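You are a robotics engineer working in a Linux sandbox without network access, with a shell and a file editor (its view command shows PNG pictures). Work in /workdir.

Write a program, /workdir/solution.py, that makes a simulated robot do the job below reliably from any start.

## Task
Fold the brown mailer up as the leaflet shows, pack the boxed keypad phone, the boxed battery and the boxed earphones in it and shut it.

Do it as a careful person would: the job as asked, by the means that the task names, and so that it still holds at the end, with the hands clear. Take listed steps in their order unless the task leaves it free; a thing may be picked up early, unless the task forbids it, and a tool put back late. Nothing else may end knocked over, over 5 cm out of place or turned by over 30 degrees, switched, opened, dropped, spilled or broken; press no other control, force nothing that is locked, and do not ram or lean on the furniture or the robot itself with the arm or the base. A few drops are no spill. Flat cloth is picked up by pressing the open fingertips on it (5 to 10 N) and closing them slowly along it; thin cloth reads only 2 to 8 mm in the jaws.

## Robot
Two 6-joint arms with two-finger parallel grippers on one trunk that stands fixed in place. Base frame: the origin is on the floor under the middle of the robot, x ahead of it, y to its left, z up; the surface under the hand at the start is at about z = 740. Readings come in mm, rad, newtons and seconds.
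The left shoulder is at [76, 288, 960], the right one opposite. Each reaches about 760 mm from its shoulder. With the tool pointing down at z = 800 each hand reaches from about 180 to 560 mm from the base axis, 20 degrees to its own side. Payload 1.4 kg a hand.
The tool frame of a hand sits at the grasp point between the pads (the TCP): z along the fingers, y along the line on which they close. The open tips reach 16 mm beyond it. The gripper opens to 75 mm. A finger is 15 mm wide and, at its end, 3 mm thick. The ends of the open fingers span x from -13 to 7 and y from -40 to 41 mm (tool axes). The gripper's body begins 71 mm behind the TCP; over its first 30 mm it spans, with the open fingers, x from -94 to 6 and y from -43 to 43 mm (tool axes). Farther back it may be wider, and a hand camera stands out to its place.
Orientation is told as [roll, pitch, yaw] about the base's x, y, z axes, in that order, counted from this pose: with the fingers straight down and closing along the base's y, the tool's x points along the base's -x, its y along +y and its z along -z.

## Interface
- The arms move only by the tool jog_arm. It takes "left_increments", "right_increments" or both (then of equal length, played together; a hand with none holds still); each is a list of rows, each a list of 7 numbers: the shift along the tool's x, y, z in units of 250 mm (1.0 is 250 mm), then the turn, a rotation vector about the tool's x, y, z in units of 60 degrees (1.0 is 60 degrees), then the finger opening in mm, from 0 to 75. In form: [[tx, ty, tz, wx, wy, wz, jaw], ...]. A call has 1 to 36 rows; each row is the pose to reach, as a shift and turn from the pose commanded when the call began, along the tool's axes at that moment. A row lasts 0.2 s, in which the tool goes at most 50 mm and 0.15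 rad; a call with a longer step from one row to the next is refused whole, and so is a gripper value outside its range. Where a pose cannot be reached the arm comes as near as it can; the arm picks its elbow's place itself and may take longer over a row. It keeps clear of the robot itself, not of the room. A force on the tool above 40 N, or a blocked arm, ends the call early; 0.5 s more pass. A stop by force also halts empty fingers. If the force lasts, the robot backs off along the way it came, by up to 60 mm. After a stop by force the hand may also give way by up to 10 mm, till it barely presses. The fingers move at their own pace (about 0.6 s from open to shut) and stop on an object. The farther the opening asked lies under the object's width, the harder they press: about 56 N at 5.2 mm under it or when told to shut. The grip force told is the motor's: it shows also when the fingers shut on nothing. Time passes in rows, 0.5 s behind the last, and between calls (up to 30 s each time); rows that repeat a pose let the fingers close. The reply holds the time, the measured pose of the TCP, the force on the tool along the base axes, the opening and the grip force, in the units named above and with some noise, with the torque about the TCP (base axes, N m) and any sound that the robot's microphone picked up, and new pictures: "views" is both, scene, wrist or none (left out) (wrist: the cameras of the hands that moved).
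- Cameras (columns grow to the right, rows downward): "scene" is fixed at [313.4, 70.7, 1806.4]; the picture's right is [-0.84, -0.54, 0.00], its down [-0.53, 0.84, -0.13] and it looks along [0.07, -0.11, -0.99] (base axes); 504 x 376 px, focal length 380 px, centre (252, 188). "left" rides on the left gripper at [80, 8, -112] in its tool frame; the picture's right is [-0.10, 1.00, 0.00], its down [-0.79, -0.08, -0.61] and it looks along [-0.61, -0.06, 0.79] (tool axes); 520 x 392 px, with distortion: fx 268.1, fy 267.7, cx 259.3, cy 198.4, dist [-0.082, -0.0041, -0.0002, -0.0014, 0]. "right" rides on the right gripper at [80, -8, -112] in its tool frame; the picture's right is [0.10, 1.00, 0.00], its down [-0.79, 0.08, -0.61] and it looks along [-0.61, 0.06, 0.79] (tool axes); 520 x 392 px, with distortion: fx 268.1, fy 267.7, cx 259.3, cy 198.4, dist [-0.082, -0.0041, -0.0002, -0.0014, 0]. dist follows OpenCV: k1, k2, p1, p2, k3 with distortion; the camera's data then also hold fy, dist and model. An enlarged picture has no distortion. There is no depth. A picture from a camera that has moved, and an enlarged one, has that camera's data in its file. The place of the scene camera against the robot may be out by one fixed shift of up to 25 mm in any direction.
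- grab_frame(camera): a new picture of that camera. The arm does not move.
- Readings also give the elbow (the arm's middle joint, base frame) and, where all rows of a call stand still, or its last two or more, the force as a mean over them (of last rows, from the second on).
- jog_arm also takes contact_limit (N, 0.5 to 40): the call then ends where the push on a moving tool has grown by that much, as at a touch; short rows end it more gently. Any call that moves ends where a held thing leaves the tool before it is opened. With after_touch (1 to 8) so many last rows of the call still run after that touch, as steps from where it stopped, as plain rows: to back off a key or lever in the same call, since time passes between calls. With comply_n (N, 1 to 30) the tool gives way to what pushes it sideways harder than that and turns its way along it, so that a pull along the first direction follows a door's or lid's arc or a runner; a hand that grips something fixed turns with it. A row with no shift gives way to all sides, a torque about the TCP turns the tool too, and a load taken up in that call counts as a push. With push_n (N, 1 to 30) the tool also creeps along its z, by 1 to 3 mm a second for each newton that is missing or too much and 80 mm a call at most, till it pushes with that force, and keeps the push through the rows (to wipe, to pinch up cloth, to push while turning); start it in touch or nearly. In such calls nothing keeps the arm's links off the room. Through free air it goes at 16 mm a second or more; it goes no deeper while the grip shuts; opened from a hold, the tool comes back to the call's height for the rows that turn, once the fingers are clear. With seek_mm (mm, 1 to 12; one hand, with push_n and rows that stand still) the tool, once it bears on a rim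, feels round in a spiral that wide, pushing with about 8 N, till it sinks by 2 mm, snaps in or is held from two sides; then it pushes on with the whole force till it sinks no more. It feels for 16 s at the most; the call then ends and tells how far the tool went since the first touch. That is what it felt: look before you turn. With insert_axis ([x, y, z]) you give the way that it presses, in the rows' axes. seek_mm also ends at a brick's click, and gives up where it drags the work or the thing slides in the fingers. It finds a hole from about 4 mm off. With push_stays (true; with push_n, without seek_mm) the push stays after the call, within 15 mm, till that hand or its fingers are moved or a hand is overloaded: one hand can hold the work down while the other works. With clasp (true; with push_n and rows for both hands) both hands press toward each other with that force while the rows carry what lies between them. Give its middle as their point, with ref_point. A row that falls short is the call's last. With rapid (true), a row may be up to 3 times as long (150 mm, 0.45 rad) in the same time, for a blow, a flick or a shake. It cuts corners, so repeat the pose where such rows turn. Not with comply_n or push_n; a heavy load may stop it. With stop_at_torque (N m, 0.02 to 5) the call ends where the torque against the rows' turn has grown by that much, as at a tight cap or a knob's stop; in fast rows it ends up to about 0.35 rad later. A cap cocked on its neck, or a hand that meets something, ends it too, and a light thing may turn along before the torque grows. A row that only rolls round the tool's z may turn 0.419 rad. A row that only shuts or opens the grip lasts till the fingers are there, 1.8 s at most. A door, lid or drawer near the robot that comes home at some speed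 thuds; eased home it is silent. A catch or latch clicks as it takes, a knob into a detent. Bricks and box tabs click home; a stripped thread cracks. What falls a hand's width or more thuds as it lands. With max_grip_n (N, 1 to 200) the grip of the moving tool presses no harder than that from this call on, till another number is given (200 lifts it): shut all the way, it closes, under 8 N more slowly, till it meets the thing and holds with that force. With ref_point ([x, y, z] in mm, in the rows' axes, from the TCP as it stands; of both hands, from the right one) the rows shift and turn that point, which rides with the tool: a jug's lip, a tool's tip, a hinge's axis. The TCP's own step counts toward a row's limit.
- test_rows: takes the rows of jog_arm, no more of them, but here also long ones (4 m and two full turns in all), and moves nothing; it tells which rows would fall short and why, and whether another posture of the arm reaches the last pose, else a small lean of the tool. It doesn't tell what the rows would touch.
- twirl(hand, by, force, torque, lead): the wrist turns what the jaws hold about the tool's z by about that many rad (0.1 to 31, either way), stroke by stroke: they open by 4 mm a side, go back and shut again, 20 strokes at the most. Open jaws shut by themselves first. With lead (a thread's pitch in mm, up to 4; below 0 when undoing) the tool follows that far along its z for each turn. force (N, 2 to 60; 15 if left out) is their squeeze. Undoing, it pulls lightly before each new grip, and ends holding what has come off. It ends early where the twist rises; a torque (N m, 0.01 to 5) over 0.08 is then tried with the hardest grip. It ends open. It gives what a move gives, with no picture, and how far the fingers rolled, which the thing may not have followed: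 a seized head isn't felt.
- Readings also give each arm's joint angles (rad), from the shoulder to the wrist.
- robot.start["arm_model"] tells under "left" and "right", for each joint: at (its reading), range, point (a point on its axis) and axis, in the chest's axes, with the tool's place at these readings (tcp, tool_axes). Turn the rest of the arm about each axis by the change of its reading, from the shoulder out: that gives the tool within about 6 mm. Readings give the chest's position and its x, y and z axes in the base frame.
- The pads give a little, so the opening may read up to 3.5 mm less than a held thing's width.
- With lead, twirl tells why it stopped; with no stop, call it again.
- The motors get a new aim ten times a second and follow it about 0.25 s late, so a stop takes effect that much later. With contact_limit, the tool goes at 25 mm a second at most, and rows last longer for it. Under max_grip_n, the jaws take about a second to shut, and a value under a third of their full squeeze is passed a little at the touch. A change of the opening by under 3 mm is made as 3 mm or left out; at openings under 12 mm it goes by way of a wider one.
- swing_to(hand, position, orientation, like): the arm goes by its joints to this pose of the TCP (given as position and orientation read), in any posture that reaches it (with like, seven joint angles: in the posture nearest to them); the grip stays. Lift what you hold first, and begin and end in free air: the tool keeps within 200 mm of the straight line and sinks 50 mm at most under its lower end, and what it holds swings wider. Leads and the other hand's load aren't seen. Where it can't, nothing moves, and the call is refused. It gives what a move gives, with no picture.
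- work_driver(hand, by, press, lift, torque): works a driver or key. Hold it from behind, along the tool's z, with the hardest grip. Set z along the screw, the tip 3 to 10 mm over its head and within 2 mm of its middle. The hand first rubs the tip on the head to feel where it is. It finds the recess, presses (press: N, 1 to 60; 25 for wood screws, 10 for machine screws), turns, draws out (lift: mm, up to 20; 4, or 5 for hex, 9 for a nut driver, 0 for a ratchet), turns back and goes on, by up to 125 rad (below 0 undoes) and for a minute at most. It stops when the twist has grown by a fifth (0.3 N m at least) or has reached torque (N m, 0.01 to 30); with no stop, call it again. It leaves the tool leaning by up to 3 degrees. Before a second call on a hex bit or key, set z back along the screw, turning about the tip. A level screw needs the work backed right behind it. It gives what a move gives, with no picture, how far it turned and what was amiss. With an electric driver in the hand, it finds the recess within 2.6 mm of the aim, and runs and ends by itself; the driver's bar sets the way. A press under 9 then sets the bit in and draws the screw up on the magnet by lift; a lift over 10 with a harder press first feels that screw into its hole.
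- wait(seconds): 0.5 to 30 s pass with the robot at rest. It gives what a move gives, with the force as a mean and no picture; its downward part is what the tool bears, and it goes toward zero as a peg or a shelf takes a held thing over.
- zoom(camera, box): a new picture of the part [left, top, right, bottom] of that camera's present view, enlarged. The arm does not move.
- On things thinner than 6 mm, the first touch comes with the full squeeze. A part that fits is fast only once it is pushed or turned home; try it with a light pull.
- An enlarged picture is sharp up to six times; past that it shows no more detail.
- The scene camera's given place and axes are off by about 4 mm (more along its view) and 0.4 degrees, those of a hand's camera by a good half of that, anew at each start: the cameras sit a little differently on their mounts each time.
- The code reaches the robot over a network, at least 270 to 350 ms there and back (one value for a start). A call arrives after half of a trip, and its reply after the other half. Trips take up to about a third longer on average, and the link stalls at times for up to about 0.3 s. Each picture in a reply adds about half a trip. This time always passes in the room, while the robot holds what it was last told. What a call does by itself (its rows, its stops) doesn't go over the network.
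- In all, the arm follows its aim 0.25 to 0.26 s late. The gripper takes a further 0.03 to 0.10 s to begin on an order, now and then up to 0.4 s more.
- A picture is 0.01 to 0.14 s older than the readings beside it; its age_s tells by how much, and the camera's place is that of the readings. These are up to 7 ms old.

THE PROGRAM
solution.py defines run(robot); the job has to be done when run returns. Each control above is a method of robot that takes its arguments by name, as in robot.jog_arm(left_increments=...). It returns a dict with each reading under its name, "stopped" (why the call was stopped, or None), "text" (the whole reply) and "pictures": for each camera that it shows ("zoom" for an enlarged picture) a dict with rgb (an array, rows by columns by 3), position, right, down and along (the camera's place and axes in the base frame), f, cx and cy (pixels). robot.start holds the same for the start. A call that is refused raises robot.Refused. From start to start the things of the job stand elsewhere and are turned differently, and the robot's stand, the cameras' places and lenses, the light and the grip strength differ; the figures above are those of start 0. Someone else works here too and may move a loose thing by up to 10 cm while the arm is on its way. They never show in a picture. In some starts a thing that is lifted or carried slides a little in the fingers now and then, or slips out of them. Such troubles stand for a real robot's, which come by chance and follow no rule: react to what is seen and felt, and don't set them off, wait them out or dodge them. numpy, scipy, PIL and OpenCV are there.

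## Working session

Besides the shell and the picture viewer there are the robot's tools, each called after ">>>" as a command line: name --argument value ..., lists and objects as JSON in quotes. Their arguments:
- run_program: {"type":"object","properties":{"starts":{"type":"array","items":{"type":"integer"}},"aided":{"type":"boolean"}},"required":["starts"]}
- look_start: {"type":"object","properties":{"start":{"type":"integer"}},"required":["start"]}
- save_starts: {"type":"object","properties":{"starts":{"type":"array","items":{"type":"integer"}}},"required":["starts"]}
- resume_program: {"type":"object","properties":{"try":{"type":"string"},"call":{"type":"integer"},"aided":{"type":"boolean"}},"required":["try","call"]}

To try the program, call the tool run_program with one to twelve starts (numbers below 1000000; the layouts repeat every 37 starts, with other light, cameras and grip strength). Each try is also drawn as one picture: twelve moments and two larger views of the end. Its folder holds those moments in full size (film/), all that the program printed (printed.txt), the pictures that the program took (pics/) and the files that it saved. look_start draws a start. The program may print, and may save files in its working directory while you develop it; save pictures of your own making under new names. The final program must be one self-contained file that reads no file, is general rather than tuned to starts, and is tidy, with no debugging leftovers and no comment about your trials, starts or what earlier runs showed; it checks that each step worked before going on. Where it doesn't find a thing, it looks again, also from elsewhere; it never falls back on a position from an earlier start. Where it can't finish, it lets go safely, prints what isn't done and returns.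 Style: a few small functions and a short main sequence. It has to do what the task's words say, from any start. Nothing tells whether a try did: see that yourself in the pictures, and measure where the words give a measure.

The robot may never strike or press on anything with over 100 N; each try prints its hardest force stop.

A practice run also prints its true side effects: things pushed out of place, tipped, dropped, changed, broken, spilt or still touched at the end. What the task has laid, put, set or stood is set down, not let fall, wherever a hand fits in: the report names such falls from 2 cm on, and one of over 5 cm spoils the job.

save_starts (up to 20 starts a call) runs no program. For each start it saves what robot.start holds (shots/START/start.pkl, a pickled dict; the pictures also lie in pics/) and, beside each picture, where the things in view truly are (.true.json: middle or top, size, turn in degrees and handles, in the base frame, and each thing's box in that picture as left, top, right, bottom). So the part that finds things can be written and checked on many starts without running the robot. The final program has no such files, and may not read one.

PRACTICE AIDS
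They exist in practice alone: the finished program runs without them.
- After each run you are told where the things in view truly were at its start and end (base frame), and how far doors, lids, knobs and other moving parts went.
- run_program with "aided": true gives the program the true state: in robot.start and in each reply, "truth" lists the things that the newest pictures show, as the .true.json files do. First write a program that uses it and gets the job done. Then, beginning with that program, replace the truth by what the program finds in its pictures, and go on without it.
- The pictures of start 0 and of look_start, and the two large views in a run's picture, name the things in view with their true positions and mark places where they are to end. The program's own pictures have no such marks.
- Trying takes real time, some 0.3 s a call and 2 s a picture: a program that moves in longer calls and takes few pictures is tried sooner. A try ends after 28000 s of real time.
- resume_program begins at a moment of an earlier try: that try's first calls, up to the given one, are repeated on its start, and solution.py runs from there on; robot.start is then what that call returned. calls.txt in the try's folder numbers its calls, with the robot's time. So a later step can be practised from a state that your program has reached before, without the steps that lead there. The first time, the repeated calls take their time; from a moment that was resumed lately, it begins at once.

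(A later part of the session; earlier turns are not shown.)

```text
truly, parts that move: brown mailer right back ear turns from 90 (shut) to 0 (open) degrees: 0 at the start, -36 to 153.3 on the way, 89.5 at the end; brown mailer left back ear turns from 90 (shut) to 0 (open) degrees: 0 at the start, -36.1 to 154.6 on the way, 89.5 at the end; brown mailer left wall top turns from 90 (shut) to 0 (open) degrees: 0 at the start, -0.1 to 99.1 on the way, 91.4 at the end; brown mailer right lid wing turns from 90 (shut) to 0 (open) degrees: 0 at the start, 0 to 163.9 on the way, 89 at the end; brown mailer left outer wall turns from 90 (shut) to 0 (open) degrees: -0 at the start, -5.4 to 90.4 on the way, 89.6 at the end; brown mailer left inner wall turns from 90 (shut) to 0 (open) degrees: 0 at the start, 0 to 111 on the way, 87.9 at the end; brown mailer right outer wall turns from 90 (shut) to 0 (open) degrees: -0 at the start, -0.1 to 90.4 on the way, 89.6 at the end; brown mailer right wall top turns from 90 (shut) to 0 (open) degrees: 0 at the start, -0.4 to 98.8 on the way, 90.3 at the end
DONE

start 2: the program ran to its end; ended at 1331 s after 650 calls; force stops 0; side effects: none; picture: runs/068_start2/film.png
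truly, at the start (base frame, mm): brown mailer middle [453.0, 75.0, 741.0], turned 129.0 degrees; boxed keypad phone middle [358.0, 413.0, 749.0], turned -28.0 degrees; brown mailer inside top [450.0, 73.0, 743.0], turned 129.0 degrees; boxed battery middle [493.0, -331.0, 748.0], turned -169.0 degrees; boxed earphones middle [254.0, -331.0, 748.0], turned -172.0 degrees; brown mailer right outer wall middle [371.0, 176.0, 741.0], turned to -0.0 degrees (shut 90.0, open 0.0); brown mailer right wall top middle [350.0, 203.0, 741.0], turned to 0.0 degrees (shut 90.0, open 0.0); brown mailer right inner wall middle [328.0, 230.0, 741.0], turned to 0.0 degrees (shut 90.0, open 0.0); brown mailer right back ear middle [308.0, 113.0, 741.0], turned to 0.0 degrees (shut 90.0, open 0.0); brown mailer right front ear middle [446.0, 225.0, 741.0], turned to -0.0 degrees (shut 90.0, open 0.0); brown mailer back wall middle [383.0, 18.0, 741.0], turned to -0.0 degrees (shut 90.0, open 0.0); brown mailer right lid wing middle [244.0, 47.0, 741.0], turned to 0.0 degrees (shut 90.0, open 0.0); brown mailer front wall middle [524.0, 132.0, 741.0], turned to 0.0 degrees (shut 90.0, open 0.0); brown mailer tuck flap middle [248.0, -92.0, 741.0], turned to -0.0 degrees (shut 90.0, open 0.0); brown mailer left lid wing middle [383.0, -124.0, 741.0], turned to 0.0 degrees (shut 90.0, open 0.0); brown mailer lid middle [314.0, -38.0, 741.0], turned to -0.0 degrees (shut 90.0, open 0.0)
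truly, at the end (base frame, mm): brown mailer middle [406.0, 25.0, 741.0], turned -89.0 degrees; brown mailer inside top [410.0, 26.0, 743.0], turned -89.0 degrees; boxed battery middle [400.0, 56.0, 770.0], turned -177.0 degrees; boxed earphones middle [403.0, -10.0, 770.0], turned 2.0 degrees; brown mailer left wall top middle [404.0, 121.0, 804.0], turned to 92.4 degrees (shut 90.0, open 0.0); brown mailer right wall top middle [408.0, -70.0, 804.0], turned to 91.0 degrees (shut 90.0, open 0.0); brown mailer left outer wall middle [404.0, 124.0, 773.0], turned to 89.6 degrees (shut 90.0, open 0.0); brown mailer left lid wing middle [404.0, 113.0, 779.0], turned to 89.0 degrees (shut 90.0, open 0.0); brown mailer left inner wall middle [404.0, 117.0, 773.0], turned to 86.9 degrees (shut 90.0, open 0.0); brown mailer right outer wall middle [408.0, -73.0, 773.0], turned to 89.6 degrees (shut 90.0, open 0.0); brown mailer right lid wing middle [409.0, -62.0, 779.0], turned to 89.0 degrees (shut 90.0, open 0.0); brown mailer right inner wall middle [408.0, -66.0, 773.0], turned to 88.3 degrees (shut 90.0, open 0.0); brown mailer lid middle [406.0, 25.0, 803.0], turned to 90.7 degrees (shut 90.0, open 0.0); brown mailer tuck flap middle [350.0, 24.0, 773.0], turned to 88.9 degrees (shut 90.0, open 0.0); brown mailer back wall middle [464.0, 27.0, 773.0], turned to 91.1 degrees (shut 90.0, open 0.0); brown mailer front wall middle [347.0, 24.0, 773.0], turned to 89.3 degrees (shut 90.0, open 0.0)
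truly, parts that move: brown mailer right outer wall turns from 90 (shut) to 0 (open) degrees: -0 at the start, -0.4 to 90.4 on the way, 89.6 at the end; brown mailer right wall top turns from 90 (shut) to 0 (open) degrees: 0 at the start, -0.4 to 98.9 on the way, 91 at the end; brown mailer right inner wall turns from 90 (shut) to 0 (open) degrees: 0 at the start, -1.4 to 108.8 on the way, 88.3 at the end; brown mailer right back ear turns from 90 (shut) to 0 (open) degrees: 0 at the start, -43.3 to 154 on the way, 89.5 at the end; brown mailer right front ear turns from 90 (shut) to 0 (open) degrees: -0 at the start, -72.4 to 154.7 on the way, 89.5 at the end; brown mailer back wall turns from 90 (shut) to 0 (open) degrees: -0 at the start, -0 to 152.9 on the way, 91.1 at the end; brown mailer right lid wing turns from 90 (shut) to 0 (open) degrees: 0 at the start, -0.2 to 166.8 on the way, 89 at the end; brown mailer front wall turns from 90 (shut) to 0 (open) degrees: 0 at the start, 0 to 159.4 on the way, 89.3 at the end
DONE

start 44: the program ran to its end; ended at 1326 s after 649 calls; force stops 0; side effects: none; picture: runs/068_start44/film.png
truly, at the start (base frame, mm): brown mailer middle [325.0, 61.0, 741.0], turned -87.0 degrees; boxed keypad phone middle [426.0, 388.0, 749.0], turned 98.0 degrees; brown mailer inside top [329.0, 61.0, 743.0], turned -87.0 degrees; boxed battery middle [370.0, -238.0, 748.0], turned -9.0 degrees; boxed earphones middle [557.0, -141.0, 748.0], turned 109.0 degrees; brown mailer right wall top middle [335.0, -104.0, 741.0], turned to 0.0 degrees (shut 90.0, open 0.0); brown mailer right inner wall middle [336.0, -138.0, 741.0], turned to 0.0 degrees (shut 90.0, open 0.0); brown mailer right outer wall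 middle [333.0, -69.0, 741.0], turned to -0.0 degrees (shut 90.0, open 0.0); brown mailer right front ear middle [243.0, -65.0, 741.0], turned to -0.0 degrees (shut 90.0, open 0.0); brown mailer right back ear middle [421.0, -55.0, 741.0], turned to 0.0 degrees (shut 90.0, open 0.0); brown mailer left outer wall middle [318.0, 191.0, 741.0], turned to -0.0 degrees (shut 90.0, open 0.0); brown mailer left front ear middle [230.0, 177.0, 741.0], turned to -0.0 degrees (shut 90.0, open 0.0); brown mailer left wall top middle [316.0, 226.0, 741.0], turned to 0.0 degrees (shut 90.0, open 0.0); brown mailer left inner wall middle [314.0, 260.0, 741.0], turned to 0.0 degrees (shut 90.0, open 0.0); brown mailer front wall middle [235.0, 56.0, 741.0], turned to -0.0 degrees (shut 90.0, open 0.0); brown mailer left back ear middle [408.0, 187.0, 741.0], turned to 0.0 degrees (shut 90.0, open 0.0)
truly, at the end (base frame, mm): brown mailer middle [400.0, 18.0, 741.0], turned -88.0 degrees; boxed keypad phone middle [415.0, 30.0, 752.0], turned -89.0 degrees; brown mailer inside top [404.0, 18.0, 743.0], turned -88.0 degrees; boxed earphones middle [399.0, -16.0, 770.0], turned 1.0 degrees; brown mailer right wall top middle [402.0, -77.0, 805.0], turned to 89.7 degrees (shut 90.0, open 0.0); brown mailer left wall top middle [397.0, 114.0, 805.0], turned to 88.7 degrees (shut 90.0, open 0.0); brown mailer right outer wall middle [402.0, -80.0, 773.0], turned to 89.6 degrees (shut 90.0, open 0.0); brown mailer right lid wing middle [403.0, -69.0, 779.0], turned to 89.1 degrees (shut 90.0, open 0.0); brown mailer right inner wall middle [402.0, -73.0, 774.0], turned to 89.6 degrees (shut 90.0, open 0.0); brown mailer left outer wall middle [397.0, 117.0, 773.0], turned to 89.6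 degrees (shut 90.0, open 0.0); brown mailer left lid wing middle [398.0, 106.0, 779.0], turned to 89.1 degrees (shut 90.0, open 0.0); brown mailer left inner wall middle [397.0, 110.0, 774.0], turned to 90.6 degrees (shut 90.0, open 0.0); brown mailer lid middle [400.0, 18.0, 802.0], turned to 91.1 degrees (shut 90.0, open 0.0); brown mailer tuck flap middle [343.0, 17.0, 772.0], turned to 88.5 degrees (shut 90.0, open 0.0); brown mailer front wall middle [340.0, 17.0, 773.0], turned to 89.2 degrees (shut 90.0, open 0.0); brown mailer back wall middle [458.0, 20.0, 773.0], turned to 91.2 degrees (shut 90.0, open 0.0)
truly, parts that move: brown mailer right wall top turns from 90 (shut) to 0 (open) degrees: 0 at the start, -0.4 to 99.5 on the way, 89.7 at the end; brown mailer right inner wall turns from 90 (shut) to 0 (open) degrees: 0 at the start, 0 to 110.5 on the way, 89.6 at the end; brown mailer right outer wall turns from 90 (shut) to 0 (open) degrees: -0 at the start, -0.1 to 90.4 on the way, 89.6 at the end; brown mailer right front ear turns from 90 (shut) to 0 (open) degrees: -0 at the start, -67.5 to 154.1 on the way, 89.5 at the end; brown mailer right back ear turns from 90 (shut) to 0 (open) degrees: 0 at the start, -33.8 to 153.3 on the way, 89.5 at the end; brown mailer left outer wall turns from 90 (shut) to 0 (open) degrees: -0 at the start, -5.8 to 90.4 on the way, 89.6 at the end; brown mailer left front ear turns from 90 (shut) to 0 (open) degrees: -0 at the start, -67.5 to 153.4 on the way, 89.5 at the end; brown mailer left wall top turns from 90 (shut) to 0 (open) degrees: 0 at the start, -0.1 to 97.8 on the way, 88.7 at the end
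DONE

start 93: the program ran to its end; ended at 1137 s after 526 calls; force stops 2, the hardest at 40 N; side effects: none; picture: runs/068_start93/film.png
truly, at the start (base frame, mm): brown mailer middle [501.0, 51.0, 741.0], turned -153.0 degrees; boxed keypad phone middle [518.0, 394.0, 749.0], turned 165.0 degrees; brown mailer inside top [503.0, 48.0, 743.0], turned -153.0 degrees; boxed battery middle [544.0, -319.0, 748.0], turned 125.0 degrees; boxed earphones middle [699.0, -279.0, 748.0], turned -90.0 degrees; brown mailer right front ear middle [352.0, 76.0, 741.0], turned to -0.0 degrees (shut 90.0, open 0.0); brown mailer front wall middle [460.0, 132.0, 741.0], turned to 0.0 degrees (shut 90.0, open 0.0); brown mailer right outer wall middle [385.0, -8.0, 741.0], turned to -0.0 degrees (shut 90.0, open 0.0); brown mailer right wall top middle [354.0, -24.0, 741.0], turned to -0.0 degrees (shut 90.0, open 0.0); brown mailer right inner wall middle [323.0, -39.0, 741.0], turned to -0.0 degrees (shut 90.0, open 0.0); brown mailer left front ear middle [568.0, 186.0, 741.0], turned to -0.0 degrees (shut 90.0, open 0.0); brown mailer right back ear middle [433.0, -83.0, 741.0], turned to 0.0 degrees (shut 90.0, open 0.0); brown mailer back wall middle [542.0, -30.0, 741.0], turned to -0.0 degrees (shut 90.0, open 0.0); brown mailer left outer wall middle [617.0, 110.0, 741.0], turned to -0.0 degrees (shut 90.0, open 0.0); brown mailer right lid wing middle [484.0, -159.0, 741.0], turned to 0.0 degrees (shut 90.0, open 0.0); brown mailer left wall top middle [648.0, 126.0, 741.0], turned to 0.0 degrees (shut 90.0, open 0.0)
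truly, at the end (base frame, mm): brown mailer middle [416.0, 2.0, 741.0], turned -89.0 degrees; boxed keypad phone middle [427.0, 10.0, 752.0], turned 91.0 degrees; brown mailer inside top [420.0, 2.0, 743.0], turned -89.0 degrees; boxed battery middle [409.0, 33.0, 770.0], turned -179.0 degrees; boxed earphones middle [676.0, -279.0, 748.0], turned -89.0 degrees; brown mailer left wall top middle [414.0, 97.0, 805.0], turned to 89.7 degrees (shut 90.0, open 0.0); brown mailer left lid wing middle [473.0, 113.0, 863.0], turned to 1.1 degrees (shut 90.0, open 0.0); brown mailer left outer wall middle [414.0, 100.0, 773.0], turned to 89.6 degrees (shut 90.0, open 0.0); brown mailer right wall top middle [417.0, -94.0, 804.0], turned to 94.0 degrees (shut 90.0, open 0.0); brown mailer left inner wall middle [414.0, 93.0, 774.0], turned to 89.7 degrees (shut 90.0, open 0.0); brown mailer right lid wing middle [477.0, -108.0, 863.0], turned to 1.1 degrees (shut 90.0, open 0.0); brown mailer right outer wall middle [417.0, -97.0, 773.0], turned to 89.6 degrees (shut 90.0, open 0.0); brown mailer right inner wall middle [417.0, -90.0, 773.0], turned to 85.4 degrees (shut 90.0, open 0.0); brown mailer front wall middle [357.0, 1.0, 773.0], turned to 89.7 degrees (shut 90.0, open 0.0); brown mailer tuck flap middle [476.0, 3.0, 947.0], turned to 0.0 degrees (shut 90.0, open 0.0); brown mailer lid middle [475.0, 3.0, 862.0], turned to 0.5 degrees (shut 90.0, open 0.0)
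truly, parts that move: brown mailer right front ear turns from 90 (shut) to 0 (open) degrees: -0 at the start, -73.3 to 154.8 on the way, 89.5 at the end; brown mailer front wall turns from 90 (shut) to 0 (open) degrees: 0 at the start, -0.2 to 159.7 on the way, 89.7 at the end; brown mailer right outer wall turns from 90 (shut) to 0 (open) degrees: -0 at the start, -0.5 to 90.4 on the way, 89.6 at the end; brown mailer right wall top turns from 90 (shut) to 0 (open) degrees: -0 at the start, -0.4 to 99.3 on the way, 94 at the end; brown mailer right inner wall turns from 90 (shut) to 0 (open) degrees: -0 at the start, -1.6 to 98.6 on the way, 85.4 at the end; brown mailer left front ear turns from 90 (shut) to 0 (open) degrees: -0 at the start, -73.3 to 153.6 on the way, 89.5 at the end; brown mailer right back ear turns from 90 (shut) to 0 (open) degrees: 0 at the start, -36.6 to 151.9 on the way, 89.5 at the end; brown mailer back wall turns from 90 (shut) to 0 (open) degrees: -0 at the start, -0 to 151 on the way, 89.4 at the end
Trouble: an arm met something unforeseen
Trouble: an arm met something unforeseen
Trouble: an arm met something unforeseen
FAILED packing the earphones 526

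start 48: the program ran to its end; ended at 1289 s after 650 calls; force stops 0; side effects: none; picture: runs/068_start48/film.png
truly, at the start (base frame, mm): brown mailer middle [457.0, 37.0, 741.0], turned 132.0 degrees; boxed keypad phone middle [504.0, 367.0, 749.0], turned 145.0 degrees; brown mailer inside top [454.0, 34.0, 743.0], turned 132.0 degrees; boxed battery middle [416.0, -261.0, 748.0], turned -101.0 degrees; boxed earphones middle [632.0, -224.0, 748.0], turned -53.0 degrees; brown mailer left lid wing middle [396.0, -166.0, 741.0], turned to 0.0 degrees (shut 90.0, open 0.0); brown mailer lid middle [323.0, -83.0, 741.0], turned to -0.0 degrees (shut 90.0, open 0.0); brown mailer left back ear middle [471.0, -113.0, 741.0], turned to 0.0 degrees (shut 90.0, open 0.0); brown mailer tuck flap middle [260.0, -140.0, 741.0], turned to -0.0 degrees (shut 90.0, open 0.0); brown mailer back wall middle [390.0, -24.0, 741.0], turned to -0.0 degrees (shut 90.0, open 0.0); brown mailer right inner wall middle [325.0, 185.0, 741.0], turned to 0.0 degrees (shut 90.0, open 0.0); brown mailer right wall top middle [347.0, 160.0, 741.0], turned to 0.0 degrees (shut 90.0, open 0.0); brown mailer right outer wall middle [371.0, 134.0, 741.0], turned to -0.0 degrees (shut 90.0, open 0.0); brown mailer right back ear middle [310.0, 68.0, 741.0], turned to 0.0 degrees (shut 90.0, open 0.0); brown mailer left outer wall middle [544.0, -60.0, 741.0], turned to -0.0 degrees (shut 90.0, open 0.0); brown mailer left wall top middle [567.0, -86.0, 741.0], turned to 0.0 degrees (shut 90.0, open 0.0)
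truly, at the end (base frame, mm): brown mailer middle [397.0, 17.0, 741.0], turned -88.0 degrees; boxed keypad phone middle [409.0, 26.0, 752.0], turned 92.0 degrees; brown mailer inside top [401.0, 17.0, 743.0], turned -88.0 degrees; boxed battery middle [392.0, 45.0, 770.0], turned -177.0 degrees; boxed earphones middle [391.0, -22.0, 770.0], turned 3.0 degrees; brown mailer left wall top middle [394.0, 112.0, 804.0], turned to 90.7 degrees (shut 90.0, open 0.0); brown mailer right wall top middle [400.0, -78.0, 804.0], turned to 92.9 degrees (shut 90.0, open 0.0); brown mailer left outer wall middle [394.0, 116.0, 773.0], turned to 89.6 degrees (shut 90.0, open 0.0); brown mailer left lid wing middle [394.0, 104.0, 780.0], turned to 89.5 degrees (shut 90.0, open 0.0); brown mailer left inner wall middle [394.0, 109.0, 773.0], turned to 88.6 degrees (shut 90.0, open 0.0); brown mailer left front ear middle [361.0, 111.0, 772.0], turned to 89.5 degrees (shut 90.0, open 0.0); brown mailer left back ear middle [426.0, 113.0, 771.0], turned to 89.5 degrees (shut 90.0, open 0.0); brown mailer right outer wall middle [400.0, -81.0, 773.0], turned to 89.6 degrees (shut 90.0, open 0.0); brown mailer right lid wing middle [400.0, -70.0, 780.0], turned to 89.0 degrees (shut 90.0, open 0.0); brown mailer right inner wall middle [400.0, -74.0, 773.0], turned to 86.4 degrees (shut 90.0, open 0.0); brown mailer right front ear middle [367.0, -79.0, 772.0], turned to 89.5 degrees (shut 90.0, open 0.0)
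truly, parts that move: brown mailer left lid wing turns from 90 (shut) to 0 (open) degrees: 0 at the start, 0 to 172 on the way, 89.5 at the end; brown mailer lid turns from 90 (shut) to 0 (open) degrees: -0 at the start, -5.4 to 91.2 on the way, 90.2 at the end; brown mailer left back ear turns from 90 (shut) to 0 (open) degrees: 0 at the start, -34.6 to 153.2 on the way, 89.5 at the end; brown mailer tuck flap turns from 90 (shut) to 0 (open) degrees: -0 at the start, -0 to 141.8 on the way, 88.4 at the end; brown mailer back wall turns from 90 (shut) to 0 (open) degrees: -0 at the start, -0 to 150.4 on the way, 91.1 at the end; brown mailer right inner wall turns from 90 (shut) to 0 (open) degrees: 0 at the start, 0 to 103.5 on the way, 86.4 at the end; brown mailer right wall top turns from 90 (shut) to 0 (open) degrees: 0 at the start, -0.4 to 98.9 on the way, 92.9 at the end; brown mailer right outer wall turns from 90 (shut) to 0 (open) degrees: -0 at the start, -0.1 to 90.4 on the way, 89.6 at the end
DONE

start 43: the program ran to its end; ended at 1259 s after 641 calls; force stops 1, the hardest at 40 N; side effects: none; picture: runs/068_start43/film.png
truly, at the start (base frame, mm): brown mailer middle [411.0, 168.0, 741.0], turned -157.0 degrees; boxed keypad phone middle [283.0, 392.0, 749.0], turned 17.0 degrees; brown mailer inside top [412.0, 165.0, 743.0], turned -157.0 degrees; boxed battery middle [288.0, -248.0, 748.0], turned 72.0 degrees; boxed earphones middle [431.0, -211.0, 748.0], turned -111.0 degrees; brown mailer front wall middle [376.0, 252.0, 741.0], turned to 0.0 degrees (shut 90.0, open 0.0); brown mailer right front ear middle [264.0, 204.0, 741.0], turned to -0.0 degrees (shut 90.0, open 0.0); brown mailer right outer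 wall middle [291.0, 118.0, 741.0], turned to -0.0 degrees (shut 90.0, open 0.0); brown mailer right wall top middle [259.0, 105.0, 741.0], turned to 0.0 degrees (shut 90.0, open 0.0); brown mailer right lid wing middle [378.0, -40.0, 741.0], turned to 0.0 degrees (shut 90.0, open 0.0); brown mailer right inner wall middle [227.0, 92.0, 741.0], turned to 0.0 degrees (shut 90.0, open 0.0); brown mailer right back ear middle [333.0, 39.0, 741.0], turned to 0.0 degrees (shut 90.0, open 0.0); brown mailer left front ear middle [488.0, 298.0, 741.0], turned to -0.0 degrees (shut 90.0, open 0.0); brown mailer back wall middle [446.0, 85.0, 741.0], turned to -0.0 degrees (shut 90.0, open 0.0); brown mailer left outer wall middle [531.0, 219.0, 741.0], turned to -0.0 degrees (shut 90.0, open 0.0); brown mailer left wall top middle [563.0, 232.0, 741.0], turned to 0.0 degrees (shut 90.0, open 0.0)
truly, at the end (base frame, mm): brown mailer middle [418.0, 20.0, 741.0], turned -89.0 degrees; boxed keypad phone middle [427.0, 24.0, 752.0], turned -90.0 degrees; brown mailer inside top [422.0, 20.0, 743.0], turned -89.0 degrees; boxed battery middle [416.0, 52.0, 770.0], turned 2.0 degrees; boxed earphones middle [416.0, -13.0, 770.0], turned -179.0 degrees; brown mailer left wall top middle [417.0, 115.0, 805.0], turned to 88.4 degrees (shut 90.0, open 0.0); brown mailer right wall top middle [420.0, -75.0, 804.0], turned to 93.5 degrees (shut 90.0, open 0.0); brown mailer left outer wall middle [417.0, 119.0, 773.0], turned to 89.6 degrees (shut 90.0, open 0.0); brown mailer right outer wall middle [420.0, -78.0, 773.0], turned to 89.6 degrees (shut 90.0, open 0.0); brown mailer left lid wing middle [418.0, 107.0, 779.0], turned to 89.1 degrees (shut 90.0, open 0.0); brown mailer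 left inner wall middle [417.0, 111.0, 774.0], turned to 91.0 degrees (shut 90.0, open 0.0); brown mailer right lid wing middle [420.0, -67.0, 779.0], turned to 89.0 degrees (shut 90.0, open 0.0); brown mailer right inner wall middle [420.0, -71.0, 773.0], turned to 85.8 degrees (shut 90.0, open 0.0); brown mailer lid middle [418.0, 20.0, 802.0], turned to 91.1 degrees (shut 90.0, open 0.0); brown mailer tuck flap middle [362.0, 19.0, 772.0], turned to 88.5 degrees (shut 90.0, open 0.0); brown mailer front wall middle [359.0, 19.0, 773.0], turned to 89.2 degrees (shut 90.0, open 0.0)
truly, parts that move: brown mailer front wall turns from 90 (shut) to 0 (open) degrees: 0 at the start, 0 to 147.2 on the way, 89.2 at the end; brown mailer right front ear turns from 90 (shut) to 0 (open) degrees: -0 at the start, -27.9 to 154.5 on the way, 89.5 at the end; brown mailer right outer wall turns from 90 (shut) to 0 (open) degrees: -0 at the start, -0.1 to 90.4 on the way, 89.6 at the end; brown mailer right wall top turns from 90 (shut) to 0 (open) degrees: 0 at the start, -0.4 to 99.7 on the way, 93.5 at the end; brown mailer right lid wing turns from 90 (shut) to 0 (open) degrees: 0 at the start, -0.1 to 169.1 on the way, 89 at the end; brown mailer right inner wall turns from 90 (shut) to 0 (open) degrees: 0 at the start, 0 to 98.9 on the way, 85.8 at the end; brown mailer right back ear turns from 90 (shut) to 0 (open) degrees: 0 at the start, -33.1 to 155.6 on the way, 89.5 at the end; brown mailer left front ear turns from 90 (shut) to 0 (open) degrees: -0 at the start, -28.1 to 151.9 on the way, 89.5 at the end
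Trouble: an arm met something unforeseen
DONE

start 49: the program ran to its end; ended at 1197 s after 596 calls; force stops 0; side effects: none; picture: runs/068_start49/film.png
truly, at the start (base frame, mm): brown mailer middle [401.0, 78.0, 741.0], turned -88.0 degrees; boxed keypad phone middle [391.0, 409.0, 749.0], turned 149.0 degrees; brown mailer inside top [405.0, 78.0, 743.0], turned -88.0 degrees; boxed battery middle [447.0, -202.0, 748.0], turned 6.0 degrees; boxed earphones middle [555.0, -300.0, 748.0], turned 20.0 degrees; brown mailer left front ear middle [308.0, 196.0, 741.0], turned to -0.0 degrees (shut 90.0, open 0.0); brown mailer right front ear middle [317.0, -46.0, 741.0], turned to -0.0 degrees (shut 90.0, open 0.0); brown mailer left outer wall middle [397.0, 208.0, 741.0], turned to -0.0 degrees (shut 90.0, open 0.0); brown mailer left wall top middle [396.0, 243.0, 741.0], turned to 0.0 degrees (shut 90.0, open 0.0); brown mailer right wall top middle [407.0, -87.0, 741.0], turned to 0.0 degrees (shut 90.0, open 0.0); brown mailer right inner wall middle [408.0, -121.0, 741.0], turned to 0.0 degrees (shut 90.0, open 0.0); brown mailer right outer wall middle [406.0, -52.0, 741.0], turned to -0.0 degrees (shut 90.0, open 0.0); brown mailer left inner wall middle [394.0, 277.0, 741.0], turned to 0.0 degrees (shut 90.0, open 0.0); brown mailer front wall middle [311.0, 75.0, 741.0], turned to 0.0 degrees (shut 90.0, open 0.0); brown mailer left back ear middle [486.0, 202.0, 741.0], turned to 0.0 degrees (shut 90.0, open 0.0); brown mailer back wall middle [492.0, 81.0, 741.0], turned to -0.0 degrees (shut 90.0, open 0.0)
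truly, at the end (base frame, mm): brown mailer middle [405.0, 18.0, 741.0], turned -91.0 degrees; boxed keypad phone middle [417.0, 25.0, 752.0], turned 89.0 degrees; brown mailer inside top [409.0, 18.0, 743.0], turned -91.0 degrees; boxed battery middle [399.0, 49.0, 770.0], turned 0.0 degrees; boxed earphones middle [398.0, -16.0, 770.0], turned -1.0 degrees; brown mailer left wall top middle [407.0, 113.0, 804.0], turned to 91.1 degrees (shut 90.0, open 0.0); brown mailer right wall top middle [402.0, -77.0, 805.0], turned to 89.3 degrees (shut 90.0, open 0.0); brown mailer left outer wall middle [407.0, 116.0, 773.0], turned to 89.6 degrees (shut 90.0, open 0.0); brown mailer right outer wall middle [402.0, -81.0, 773.0], turned to 89.6 degrees (shut 90.0, open 0.0); brown mailer left lid wing middle [407.0, 105.0, 779.0], turned to 89.0 degrees (shut 90.0, open 0.0); brown mailer left inner wall middle [407.0, 109.0, 773.0], turned to 88.2 degrees (shut 90.0, open 0.0); brown mailer left front ear middle [374.0, 114.0, 772.0], turned to 89.5 degrees (shut 90.0, open 0.0); brown mailer right lid wing middle [403.0, -70.0, 779.0], turned to 89.1 degrees (shut 90.0, open 0.0); brown mailer right inner wall middle [403.0, -74.0, 774.0], turned to 90.1 degrees (shut 90.0, open 0.0); brown mailer left back ear middle [439.0, 112.0, 771.0], turned to 89.5 degrees (shut 90.0, open 0.0); brown mailer right front ear middle [369.0, -77.0, 772.0], turned to 89.5 degrees (shut 90.0, open 0.0)
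truly, parts that move: brown mailer left front ear turns from 90 (shut) to 0 (open) degrees: -0 at the start, -71.8 to 154.3 on the way, 89.5 at the end; brown mailer right front ear turns from 90 (shut) to 0 (open) degrees: -0 at the start, -71.8 to 154.2 on the way, 89.5 at the end; brown mailer left outer wall turns from 90 (shut) to 0 (open) degrees: -0 at the start, -5.6 to 90.4 on the way, 89.6 at the end; brown mailer left wall top turns from 90 (shut) to 0 (open) degrees: 0 at the start, -0.1 to 98.9 on the way, 91.1 at the end; brown mailer right wall top turns from 90 (shut) to 0 (open) degrees: 0 at the start, -0.4 to 98.7 on the way, 89.3 at the end; brown mailer right inner wall turns from 90 (shut) to 0 (open) degrees: 0 at the start, 0 to 106.7 on the way, 90.1 at the end; brown mailer right outer wall turns from 90 (shut) to 0 (open) degrees: -0 at the start, -0.3 to 90.4 on the way, 89.6 at the end; brown mailer left inner wall turns from 90 (shut) to 0 (open) degrees: 0 at the start, 0 to 107.2 on the way, 88.2 at the end
DONE

start 23: the program ran to its end; ended at 601 s after 304 calls; force stops 1, the hardest at 40 N; side effects: none; picture: runs/068_start23/film.png
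truly, at the start (base frame, mm): brown mailer middle [359.0, -262.0, 741.0], turned -81.0 degrees; boxed keypad phone middle [713.0, -169.0, 749.0], turned -18.0 degrees; brown mailer inside top [363.0, -262.0, 743.0], turned -81.0 degrees; boxed battery middle [143.0, -497.0, 748.0], turned -4.0 degrees; boxed earphones middle [306.0, -545.0, 748.0], turned -2.0 degrees; brown mailer left inner wall middle [329.0, -65.0, 741.0], turned to -0.0 degrees (shut 90.0, open 0.0); brown mailer left wall top middle [334.0, -99.0, 741.0], turned to -0.0 degrees (shut 90.0, open 0.0); brown mailer left outer wall middle [339.0, -134.0, 741.0], turned to -0.0 degrees (shut 90.0, open 0.0); brown mailer left front ear middle [253.0, -156.0, 741.0], turned to -0.0 degrees (shut 90.0, open 0.0); brown mailer front wall middle [270.0, -276.0, 741.0], turned to 0.0 degrees (shut 90.0, open 0.0); brown mailer left back ear middle [429.0, -129.0, 741.0], turned to 0.0 degrees (shut 90.0, open 0.0); brown mailer right front ear middle [289.0, -396.0, 741.0], turned to -0.0 degrees (shut 90.0, open 0.0); brown mailer right outer wall middle [379.0, -391.0, 741.0], turned to -0.0 degrees (shut 90.0, open 0.0); brown mailer right wall top middle [384.0, -425.0, 741.0], turned to 0.0 degrees (shut 90.0, open 0.0); brown mailer right inner wall middle [389.0, -459.0, 741.0], turned to 0.0 degrees (shut 90.0, open 0.0); brown mailer left lid wing middle [520.0, -126.0, 741.0], turned to 0.0 degrees (shut 90.0, open 0.0)
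truly, at the end (base frame, mm): brown mailer middle [443.0, -103.0, 742.0], turned -88.0 degrees; boxed keypad phone middle [542.0, -454.0, 749.0], turned 1.0 degrees; brown mailer inside top [447.0, -103.0, 743.0], turned -88.0 degrees; boxed battery middle [143.0, -497.0, 748.0], turned -4.0 degrees; boxed earphones middle [306.0, -545.0, 748.0], turned -2.0 degrees; brown mailer right front ear middle [359.0, -227.0, 742.0], turned to 0.1 degrees (shut 90.0, open 0.0); brown mailer right inner wall middle [451.0, -302.0, 742.0], turned to 0.1 degrees (shut 90.0, open 0.0); brown mailer right wall top middle [449.0, -267.0, 742.0], turned to -0.2 degrees (shut 90.0, open 0.0); brown mailer right outer wall middle [448.0, -233.0, 742.0], turned to 0.2 degrees (shut 90.0, open 0.0); brown mailer front wall middle [353.0, -106.0, 742.0], turned to 0.1 degrees (shut 90.0, open 0.0); brown mailer right back ear middle [534.0, -220.0, 754.0], turned to 0.1 degrees (shut 90.0, open 0.0); brown mailer left inner wall middle [436.0, 96.0, 742.0], turned to -0.0 degrees (shut 90.0, open 0.0); brown mailer left wall top middle [437.0, 62.0, 742.0], turned to -0.0 degrees (shut 90.0, open 0.0); brown mailer left front ear middle [349.0, 15.0, 742.0], turned to 0.0 degrees (shut 90.0, open 0.0); brown mailer back wall middle [531.0, -99.0, 754.0], turned to 24.2 degrees (shut 90.0, open 0.0); brown mailer right lid wing middle [617.0, -206.0, 791.0], turned to 0.1 degrees (shut 90.0, open 0.0)
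truly, parts that move: brown mailer left inner wall turns from 90 (shut) to 0 (open) degrees: -0 at the start, -0 to -0 on the way, -0 at the end; brown mailer left wall top turns from 90 (shut) to 0 (open) degrees: -0 at the start, -0 to -0 on the way, -0 at the end; brown mailer left outer wall turns from 90 (shut) to 0 (open) degrees: -0 at the start, -0 to 0.1 on the way, 0 at the end; brown mailer left front ear turns from 90 (shut) to 0 (open) degrees: -0 at the start, -0 to -0 on the way, 0 at the end; brown mailer front wall turns from 90 (shut) to 0 (open) degrees: 0 at the start, 0 to 0.1 on the way, 0.1 at the end; brown mailer left back ear turns from 90 (shut) to 0 (open) degrees: 0 at the start, 0 to 33.1 on the way, 14.3 at the end; brown mailer right front ear turns from 90 (shut) to 0 (open) degrees: -0 at the start, -0 to 0.1 on the way, 0.1 at the end; brown mailer right outer wall turns from 90 (shut) to 0 (open) degrees: -0 at the start, -0.1 to 0.2 on the way, 0.2 at the end
Trouble: an arm met something unforeseen
Trouble: an arm met something unforeseen
Trouble: an arm met something unforeseen
Trouble: an arm met something unforeseen
Trouble: an arm met something unforeseen
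Trouble: an arm met something unforeseen
Trouble: an arm met something unforeseen
Trouble: an arm met something unforeseen
FAILED raising the back wall 304

start 25: the program ran to its end; ended at 654 s after 263 calls; force stops 0; side effects: none; picture: runs/068_start25/film.png
truly, at the start (base frame, mm): brown mailer middle [378.0, -311.0, 741.0], turned -159.0 degrees; boxed keypad phone middle [667.0, -74.0, 749.0], turned -38.0 degrees; brown mailer inside top [379.0, -315.0, 743.0], turned -159.0 degrees; boxed battery middle [143.0, -520.0, 748.0], turned -139.0 degrees; boxed earphones middle [254.0, -584.0, 748.0], turned -12.0 degrees; brown mailer right back ear middle [298.0, -438.0, 741.0], turned to 0.0 degrees (shut 90.0, open 0.0); brown mailer right outer wall middle [257.0, -358.0, 741.0], turned to -0.0 degrees (shut 90.0, open 0.0); brown mailer right wall top middle [224.0, -371.0, 741.0], turned to 0.0 degrees (shut 90.0, open 0.0); brown mailer back wall middle [411.0, -395.0, 741.0], turned to -0.0 degrees (shut 90.0, open 0.0); brown mailer right inner wall middle [192.0, -384.0, 741.0], turned to 0.0 degrees (shut 90.0, open 0.0); brown mailer right lid wing middle [341.0, -519.0, 741.0], turned to 0.0 degrees (shut 90.0, open 0.0); brown mailer right front ear middle [233.0, -272.0, 741.0], turned to -0.0 degrees (shut 90.0, open 0.0); brown mailer lid middle [443.0, -478.0, 741.0], turned to -0.0 degrees (shut 90.0, open 0.0); brown mailer front wall middle [345.0, -227.0, 741.0], turned to 0.0 degrees (shut 90.0, open 0.0); brown mailer left back ear middle [523.0, -350.0, 741.0], turned to 0.0 degrees (shut 90.0, open 0.0); brown mailer tuck flap middle [474.0, -557.0, 741.0], turned to -0.0 degrees (shut 90.0, open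 0.0)
truly, at the end (base frame, mm): brown mailer middle [472.0, -155.0, 741.0], turned -91.0 degrees; boxed keypad phone middle [677.0, 10.0, 749.0], turned -4.0 degrees; brown mailer inside top [476.0, -155.0, 743.0], turned -91.0 degrees; boxed battery middle [143.0, -520.0, 748.0], turned -139.0 degrees; boxed earphones middle [254.0, -584.0, 748.0], turned -12.0 degrees; brown mailer right front ear middle [380.0, -275.0, 742.0], turned to 0.0 degrees (shut 90.0, open 0.0); brown mailer right wall top middle [469.0, -320.0, 742.0], turned to -0.2 degrees (shut 90.0, open 0.0); brown mailer right inner wall middle [468.0, -354.0, 742.0], turned to 0.2 degrees (shut 90.0, open 0.0); brown mailer right outer wall middle [469.0, -285.0, 742.0], turned to 0.1 degrees (shut 90.0, open 0.0); brown mailer front wall middle [382.0, -154.0, 742.0], turned to 1.2 degrees (shut 90.0, open 0.0); brown mailer right back ear middle [548.0, -277.0, 765.0], turned to 13.7 degrees (shut 90.0, open 0.0); brown mailer left front ear middle [385.0, -32.0, 742.0], turned to 0.1 degrees (shut 90.0, open 0.0); brown mailer back wall middle [555.0, -157.0, 762.0], turned to 39.3 degrees (shut 90.0, open 0.0); brown mailer right lid wing middle [622.0, -269.0, 818.0], turned to 0.2 degrees (shut 90.0, open 0.0); brown mailer left inner wall middle [476.0, 44.0, 742.0], turned to 0.1 degrees (shut 90.0, open 0.0); brown mailer lid middle [624.0, -158.0, 818.0], turned to -0.1 degrees (shut 90.0, open 0.0)
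truly, parts that move: brown mailer right back ear turns from 90 (shut) to 0 (open) degrees: 0 at the start, 0 to 31.6 on the way, 13.7 at the end; brown mailer right outer wall turns from 90 (shut) to 0 (open) degrees: -0 at the start, -0 to 0.2 on the way, 0.1 at the end; brown mailer right wall top turns from 90 (shut) to 0 (open) degrees: 0 at the start, -0.2 to 0 on the way, -0.2 at the end; brown mailer back wall turns from 90 (shut) to 0 (open) degrees: -0 at the start, -0 to 94.6 on the way, 39.3 at the end; brown mailer right inner wall turns from 90 (shut) to 0 (open) degrees: 0 at the start, 0 to 0.4 on the way, 0.2 at the end; brown mailer right lid wing turns from 90 (shut) to 0 (open) degrees: 0 at the start, 0 to 0.2 on the way, 0.2 at the end; brown mailer right front ear turns from 90 (shut) to 0 (open) degrees: -0 at the start, -0 to 0.1 on the way, 0 at the end; brown mailer lid turns from 90 (shut) to 0 (open) degrees: -0 at the start, -1.1 to 12.2 on the way, -0.1 at the end
Trouble: an arm met something unforeseen
Trouble: an arm met something unforeseen
Trouble: an arm met something unforeseen
Trouble: an arm met something unforeseen
Trouble: an arm met something unforeseen
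FAILED raising the back wall 263

start 27: the program ran to its end; ended at 409 s after 170 calls; force stops 1, the hardest at 40 N; side effects: none; picture: runs/068_start27/film.png
truly, at the start (base frame, mm): brown mailer middle [437.0, -188.0, 741.0], turned 178.0 degrees; boxed keypad phone middle [625.0, -26.0, 749.0], turned 44.0 degrees; brown mailer inside top [437.0, -192.0, 743.0], turned 178.0 degrees; boxed battery middle [224.0, -463.0, 748.0], turned 67.0 degrees; boxed earphones middle [226.0, -310.0, 748.0], turned 147.0 degrees; brown mailer right lid wing middle [322.0, -365.0, 741.0], turned to 0.0 degrees (shut 90.0, open 0.0); brown mailer right back ear middle [313.0, -273.0, 741.0], turned to 0.0 degrees (shut 90.0, open 0.0); brown mailer right front ear middle [319.0, -95.0, 741.0], turned to -0.0 degrees (shut 90.0, open 0.0); brown mailer lid middle [432.0, -367.0, 741.0], turned to -0.0 degrees (shut 90.0, open 0.0); brown mailer right wall top middle [272.0, -183.0, 741.0], turned to 0.0 degrees (shut 90.0, open 0.0); brown mailer right outer wall middle [307.0, -184.0, 741.0], turned to -0.0 degrees (shut 90.0, open 0.0); brown mailer back wall middle [435.0, -278.0, 741.0], turned to -0.0 degrees (shut 90.0, open 0.0); brown mailer right inner wall middle [238.0, -182.0, 741.0], turned to 0.0 degrees (shut 90.0, open 0.0); brown mailer front wall middle [440.0, -97.0, 741.0], turned to 0.0 degrees (shut 90.0, open 0.0); brown mailer tuck flap middle [430.0, -452.0, 741.0], turned to -0.0 degrees (shut 90.0, open 0.0); brown mailer left lid wing middle [542.0, -371.0, 741.0], turned to 0.0 degrees (shut 90.0, open 0.0)
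truly, at the end (base frame, mm): brown mailer middle [424.0, -54.0, 742.0], turned -90.0 degrees; boxed keypad phone middle [371.0, -543.0, 749.0], turned -1.0 degrees; brown mailer inside top [428.0, -54.0, 743.0], turned -90.0 degrees; boxed battery middle [224.0, -463.0, 748.0], turned 67.0 degrees; boxed earphones middle [292.0, -541.0, 761.0], turned -180.0 degrees; brown mailer right inner wall middle [426.0, -253.0, 742.0], turned to 0.1 degrees (shut 90.0, open 0.0); brown mailer right front ear middle [336.0, -176.0, 742.0], turned to 0.8 degrees (shut 90.0, open 0.0); brown mailer right wall top middle [426.0, -219.0, 742.0], turned to 0.1 degrees (shut 90.0, open 0.0); brown mailer right outer wall middle [425.0, -184.0, 742.0], turned to 0.1 degrees (shut 90.0, open 0.0); brown mailer left inner wall middle [423.0, 145.0, 742.0], turned to 0.0 degrees (shut 90.0, open 0.0); brown mailer left wall top middle [423.0, 111.0, 742.0], turned to -0.0 degrees (shut 90.0, open 0.0); brown mailer left front ear middle [334.0, 66.0, 742.0], turned to 0.0 degrees (shut 90.0, open 0.0); brown mailer right back ear middle [512.0, -175.0, 754.0], turned to 0.8 degrees (shut 90.0, open 0.0); brown mailer front wall middle [334.0, -55.0, 742.0], turned to 0.2 degrees (shut 90.0, open 0.0); brown mailer left outer wall middle [424.0, 76.0, 742.0], turned to 0.0 degrees (shut 90.0, open 0.0); brown mailer right lid wing middle [595.0, -164.0, 789.0], turned to 0.0 degrees (shut 90.0, open 0.0)
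truly, parts that move: brown mailer right lid wing turns from 90 (shut) to 0 (open) degrees: 0 at the start, -0.2 to 0 on the way, 0 at the end; brown mailer right back ear turns from 90 (shut) to 0 (open) degrees: 0 at the start, 0 to 1.2 on the way, 0.8 at the end; brown mailer right front ear turns from 90 (shut) to 0 (open) degrees: -0 at the start, -0 to 1.4 on the way, 0.8 at the end; brown mailer lid turns from 90 (shut) to 0 (open) degrees: -0 at the start, -0.3 to 1.1 on the way, -0.3 at the end; brown mailer right wall top turns from 90 (shut) to 0 (open) degrees: 0 at the start, -0.3 to 0.5 on the way, 0.1 at the end; brown mailer right outer wall turns from 90 (shut) to 0 (open) degrees: -0 at the start, -0.4 to 0.2 on the way, 0.1 at the end; brown mailer back wall turns from 90 (shut) to 0 (open) degrees: -0 at the start, -1.3 to 59.6 on the way, 23.4 at the end; brown mailer right inner wall turns from 90 (shut) to 0 (open) degrees: 0 at the start, -0.1 to 0.3 on the way, 0.1 at the end
Trouble: an arm met something unforeseen
Trouble: an arm met something unforeseen
Trouble: an arm met something unforeseen
Trouble: an arm met something unforeseen
Trouble: an arm met something unforeseen
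Trouble: an arm met something unforeseen
Trouble: an arm met something unforeseen
FAILED raising the back wall 170
```

```bash
cd /workdir; cat dev/sec.sh; for s in 41 24 93; do echo "=== $s"; awk '/^## 8/{p=1} p' runs/068_start$s/notes.txt | cut -c1-230 | head -70; done
```

```text
#!/bin/bash
# dev/sec.sh 064 37 6 [lines]: section 6 of the notes
sed -n "/^## $3 /,/^== checkpoint s$3 /p" /workdir/runs/$1_start$2/notes.txt | cut -c1-${5:-190} | head -${4:-60}
=== 41
## 8 packing the phone
471  see 430 (423.8 19.9) 0.3 /(424 20) 0 
473 hover phone (385 407 740) 180 True  rR=93.4
474 grip l(-38 390 13) F(1.3 -0.3 -2.6) w53.4 g58  
477 down l(9 1 24) F(1.4 -1.0 -3.9) w53.4 g58 M(425 19) h0 t0 
481  see 406 (420.8 19.6) 0.6 /(422 20) 1 
483 share 0.90 M(422 20) h1 t0 
   real 2458
== checkpoint s8 483 t=973
## 9 packing the battery
484  see 415 (420.4 19.6) 0.7 /(422 20) 1 
486 hover battery (300 -339 740) 45 True  
  STOP 487 stopped in row 5 (right hand): the force on the tool passed its limit at 52 N (the readings are from
487 TROUBLE an arm met something unforeseen @pack:1483 lay_in:1447 take:1363 move:708 l(-20 201 139) F(0.0 0.0 0.0) r(-130 372 54) F(0.0 -0.0 0.0) w67.8 g0  
497  see 247 (420.1 16.4) 1.0 /(422 20) 1 
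497 found 247 (420.1 16.4) 1.0  
499 hover battery (300 -338 740) 46 True  
500 grip r(-117 347 10) F(-1.3 1.1 1.9) w43.2 g58  
503 down r(-117 345 9) F(-1.4 0.7 2.1) w43.2 g58  
506  see 436 (419.9 19.0) 0.7 /(422 20) 1 
508 hover battery (301 -339 740) 45 True  
  STOP 509 stopped in row 4 (right hand): the force on the tool passed its limit at 44 N (the readings are from
509 TROUBLE an arm met something unforeseen @pack:1483 lay_in:1447 take:1363 move:708 l(-22 199 142) F(0.0 0.0 0.0) r(-122 364 64) F(0.0 -0.0 0.0) w67.8 g0  
519  see 257 (419.6 16.4) 0.9 /(422 20) 1 
519 found 257 (419.6 16.4) 0.9  
521 hover battery (302 -338 740) 45 True  
522 grip r(-116 347 11) F(-1.2 1.2 -0.3) w43.0 g58  
525 down r(-117 346 11) F(-1.2 0.9 0.0) w43.0 g58  
528  see 440 (419.9 19.4) 0.8 /(422 20) 1 
530 hover battery (301 -340 740) 45 True  
  STOP 531 stopped in row 4 (right hand): the force on the tool passed its limit at 46 N (the readings are from
531 TROUBLE an arm met something unforeseen @pack:1483 lay_in:1447 take:1363 move:708 l(-23 198 140) F(0.0 0.0 0.0) r(-125 365 63) F(0.0 -0.0 0.0) w68.5 g0  
541  see 254 (419.1 15.6) 1.1 /(422 20) 1 
541 found 254 (419.1 15.6) 1.1  
543 hover battery (301 -338 740) 45 True  
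544 grip r(-118 347 10) F(-1.4 0.8 2.6) w43.0 g58  
547 down r(-117 344 10) F(-1.3 0.9 1.4) w43.0 g58  
550  see 433 (419.7 19.3) 0.8 /(422 20) 1 
552 hover battery (303 -338 740) 45 True  
  STOP 553 stopped in row 4 (right hand): the force on the tool passed its limit at 47 N (the readings are from
553 TROUBLE an arm met something unforeseen @pack:1483 lay_in:1447 take:1363 move:708 l(-24 198 141) F(0.0 0.0 0.0) r(-122 371 58) F(0.0 -0.0 0.0) w68.2 g0  
563  see 287 (415.6 13.9) 1.7 /(422 20) 1 
563 found 287 (415.6 13.9) 1.7  
564  see 438 (420.0 19.2) 0.9 /(422 20) 1 
566 hover battery (303 -337 740) 45 True  
  STOP 567 stopped in row 4 (right hand): the force on the tool passed its limit at 45 N (the readings are from
567 TROUBLE an arm met something unforeseen @pack:1483 lay_in:1447 take:1363 move:708 l(-28 196 141) F(0.0 0.0 0.0) r(-120 372 59) F(0.0 -0.0 0.0) w68.4 g0  
FAILED packing the battery
=== 24
## 8 packing the phone
492  see 411 (415.3 25.0) 1.9 /(420 22) 2 
494 hover phone (400 410 740) 0 False  rR=90.5
496  see 409 (415.0 25.0) 1.8 /(420 22) 2 
498 share 0.00  
500 share 0.00  
503  see 431 (414.6 25.4) 1.8 /(420 22) 2 
505 hover phone (397 403 740) 180 False  
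507  see 424 (414.7 25.2) 1.8 /(420 22) 2 
509 share 0.00  
511 share 0.00  
514  see 427 (414.9 25.3) 1.8 /(420 22) 2 
516 hover phone (397 403 740) 180 False  
518  see 430 (414.9 25.1) 1.8 /(420 22) 2 
520 share 0.00  
522 share 0.00  
525  see 439 (415.0 25.3) 1.8 /(420 22) 2 
527 hover phone (397 403 740) 180 False  
529  see 432 (414.7 25.1) 1.8 /(420 22) 2 
531 share 0.00  
533 share 0.00  
536  see 441 (414.6 25.2) 1.8 /(420 22) 2 
538 hover phone (397 403 740) 179 False  
540  see 441 (414.6 25.3) 1.7 /(420 22) 2 
542 share 0.00  
544 share 0.00  
547  see 450 (414.7 25.2) 1.8 /(420 22) 2 
549 hover phone (397 403 740) 179 False  
551  see 445 (414.7 25.5) 1.8 /(420 22) 2 
553 share 0.00  
555 share 0.00  
558  see 445 (414.7 25.2) 1.8 /(420 22) 2 
560 hover phone (397 403 740) 180 False  
562  see 440 (414.6 25.0) 1.8 /(420 22) 2 
564 share 0.00  
566 share 0.00  
569  see 448 (414.8 25.4) 1.7 /(420 22) 2 
571 hover phone (397 403 740) 180 False  
FAILED packing the phone
=== 93
## 8 packing the phone
449  see 446 (421.1 5.5) 1.2 /(417 3) 0 
451 hover phone (524 398 740) 165 True  
452 grip l(110 391 13) F(0.2 -0.5 -0.5) w53.3 g56  
455 down l(9 3 21) F(1.1 -0.6 -2.5) w53.3 g56 M(418 1) h0 t0 
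459  see 440 (419.5 4.7) 1.7 /(416 2) 1 
461 share 0.94 M(416 2) h1 t0 
   real 2341
== checkpoint s8 461 t=957
## 9 packing the battery
462  see 486 (418.7 4.0) 1.7 /(416 2) 1 
464 hover battery (555 -317 740) 0 True  
465 grip r(127 326 14) F(0.6 -0.1 -1.3) w42.8 g55  
468 down r(-1 -34 39) F(1.4 -0.5 -3.4) w42.8 g56  
472  see 469 (419.3 4.4) 1.8 /(416 2) 1 
474 share 0.74  
   real 2398
== checkpoint s9 474 t=990
## 10 packing the earphones
  STOP 476 stopped in row 11 (right hand): the force on the tool passed its limit at 40 N (the readings are fro
476 TROUBLE an arm met something unforeseen @pack:1481 shelve:1410 draw_near:1349 move:708 l(-19 202 142) F(0.0 0.0 0.0) r(238 290 6) F(0.0 -0.0 0.0)  
486  see 261 (405.9 2.3) 1.4 /(416 2) 1 
486 found 261 (405.9 2.3) 1.4  
493  see 437 (418.2 2.6) 1.8 /(416 2) 1 
495 hover earphones (705 -272 740) 92 True  
  ! 496 right hand out of reac row 4 (row 4: joint 4 at its end (1 is at the shoulder); short by 13.0 mm and 0.0 rad)
496 TROUBLE an arm met something unforeseen @pack:1483 lay_in:1447 take:1369 move:708 l(-32 201 141) F(0.7 -1.1 -0.9) r(101 299 135) F(0.0 -0.0 0.0) w74.9 g0  
506  see 278 (410.0 2.9) 1.4 /(416 2) 1 
506 found 278 (410.0 2.9) 1.4  
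513  see 446 (418.5 2.9) 1.9 /(416 2) 1 
515 hover earphones (695 -272 740) 91 True  
  STOP 518 stopped in row 12 (right hand): the force on the tool passed its limit at 40 N (the readings are fro
518 TROUBLE an arm met something unforeseen @pack:1481 shelve:1410 draw_near:1349 move:708 l(-28 203 142) F(0.0 0.0 0.0) r(215 286 5) F(0.0 -0.0 0.0)  
FAILED packing the earphones
```

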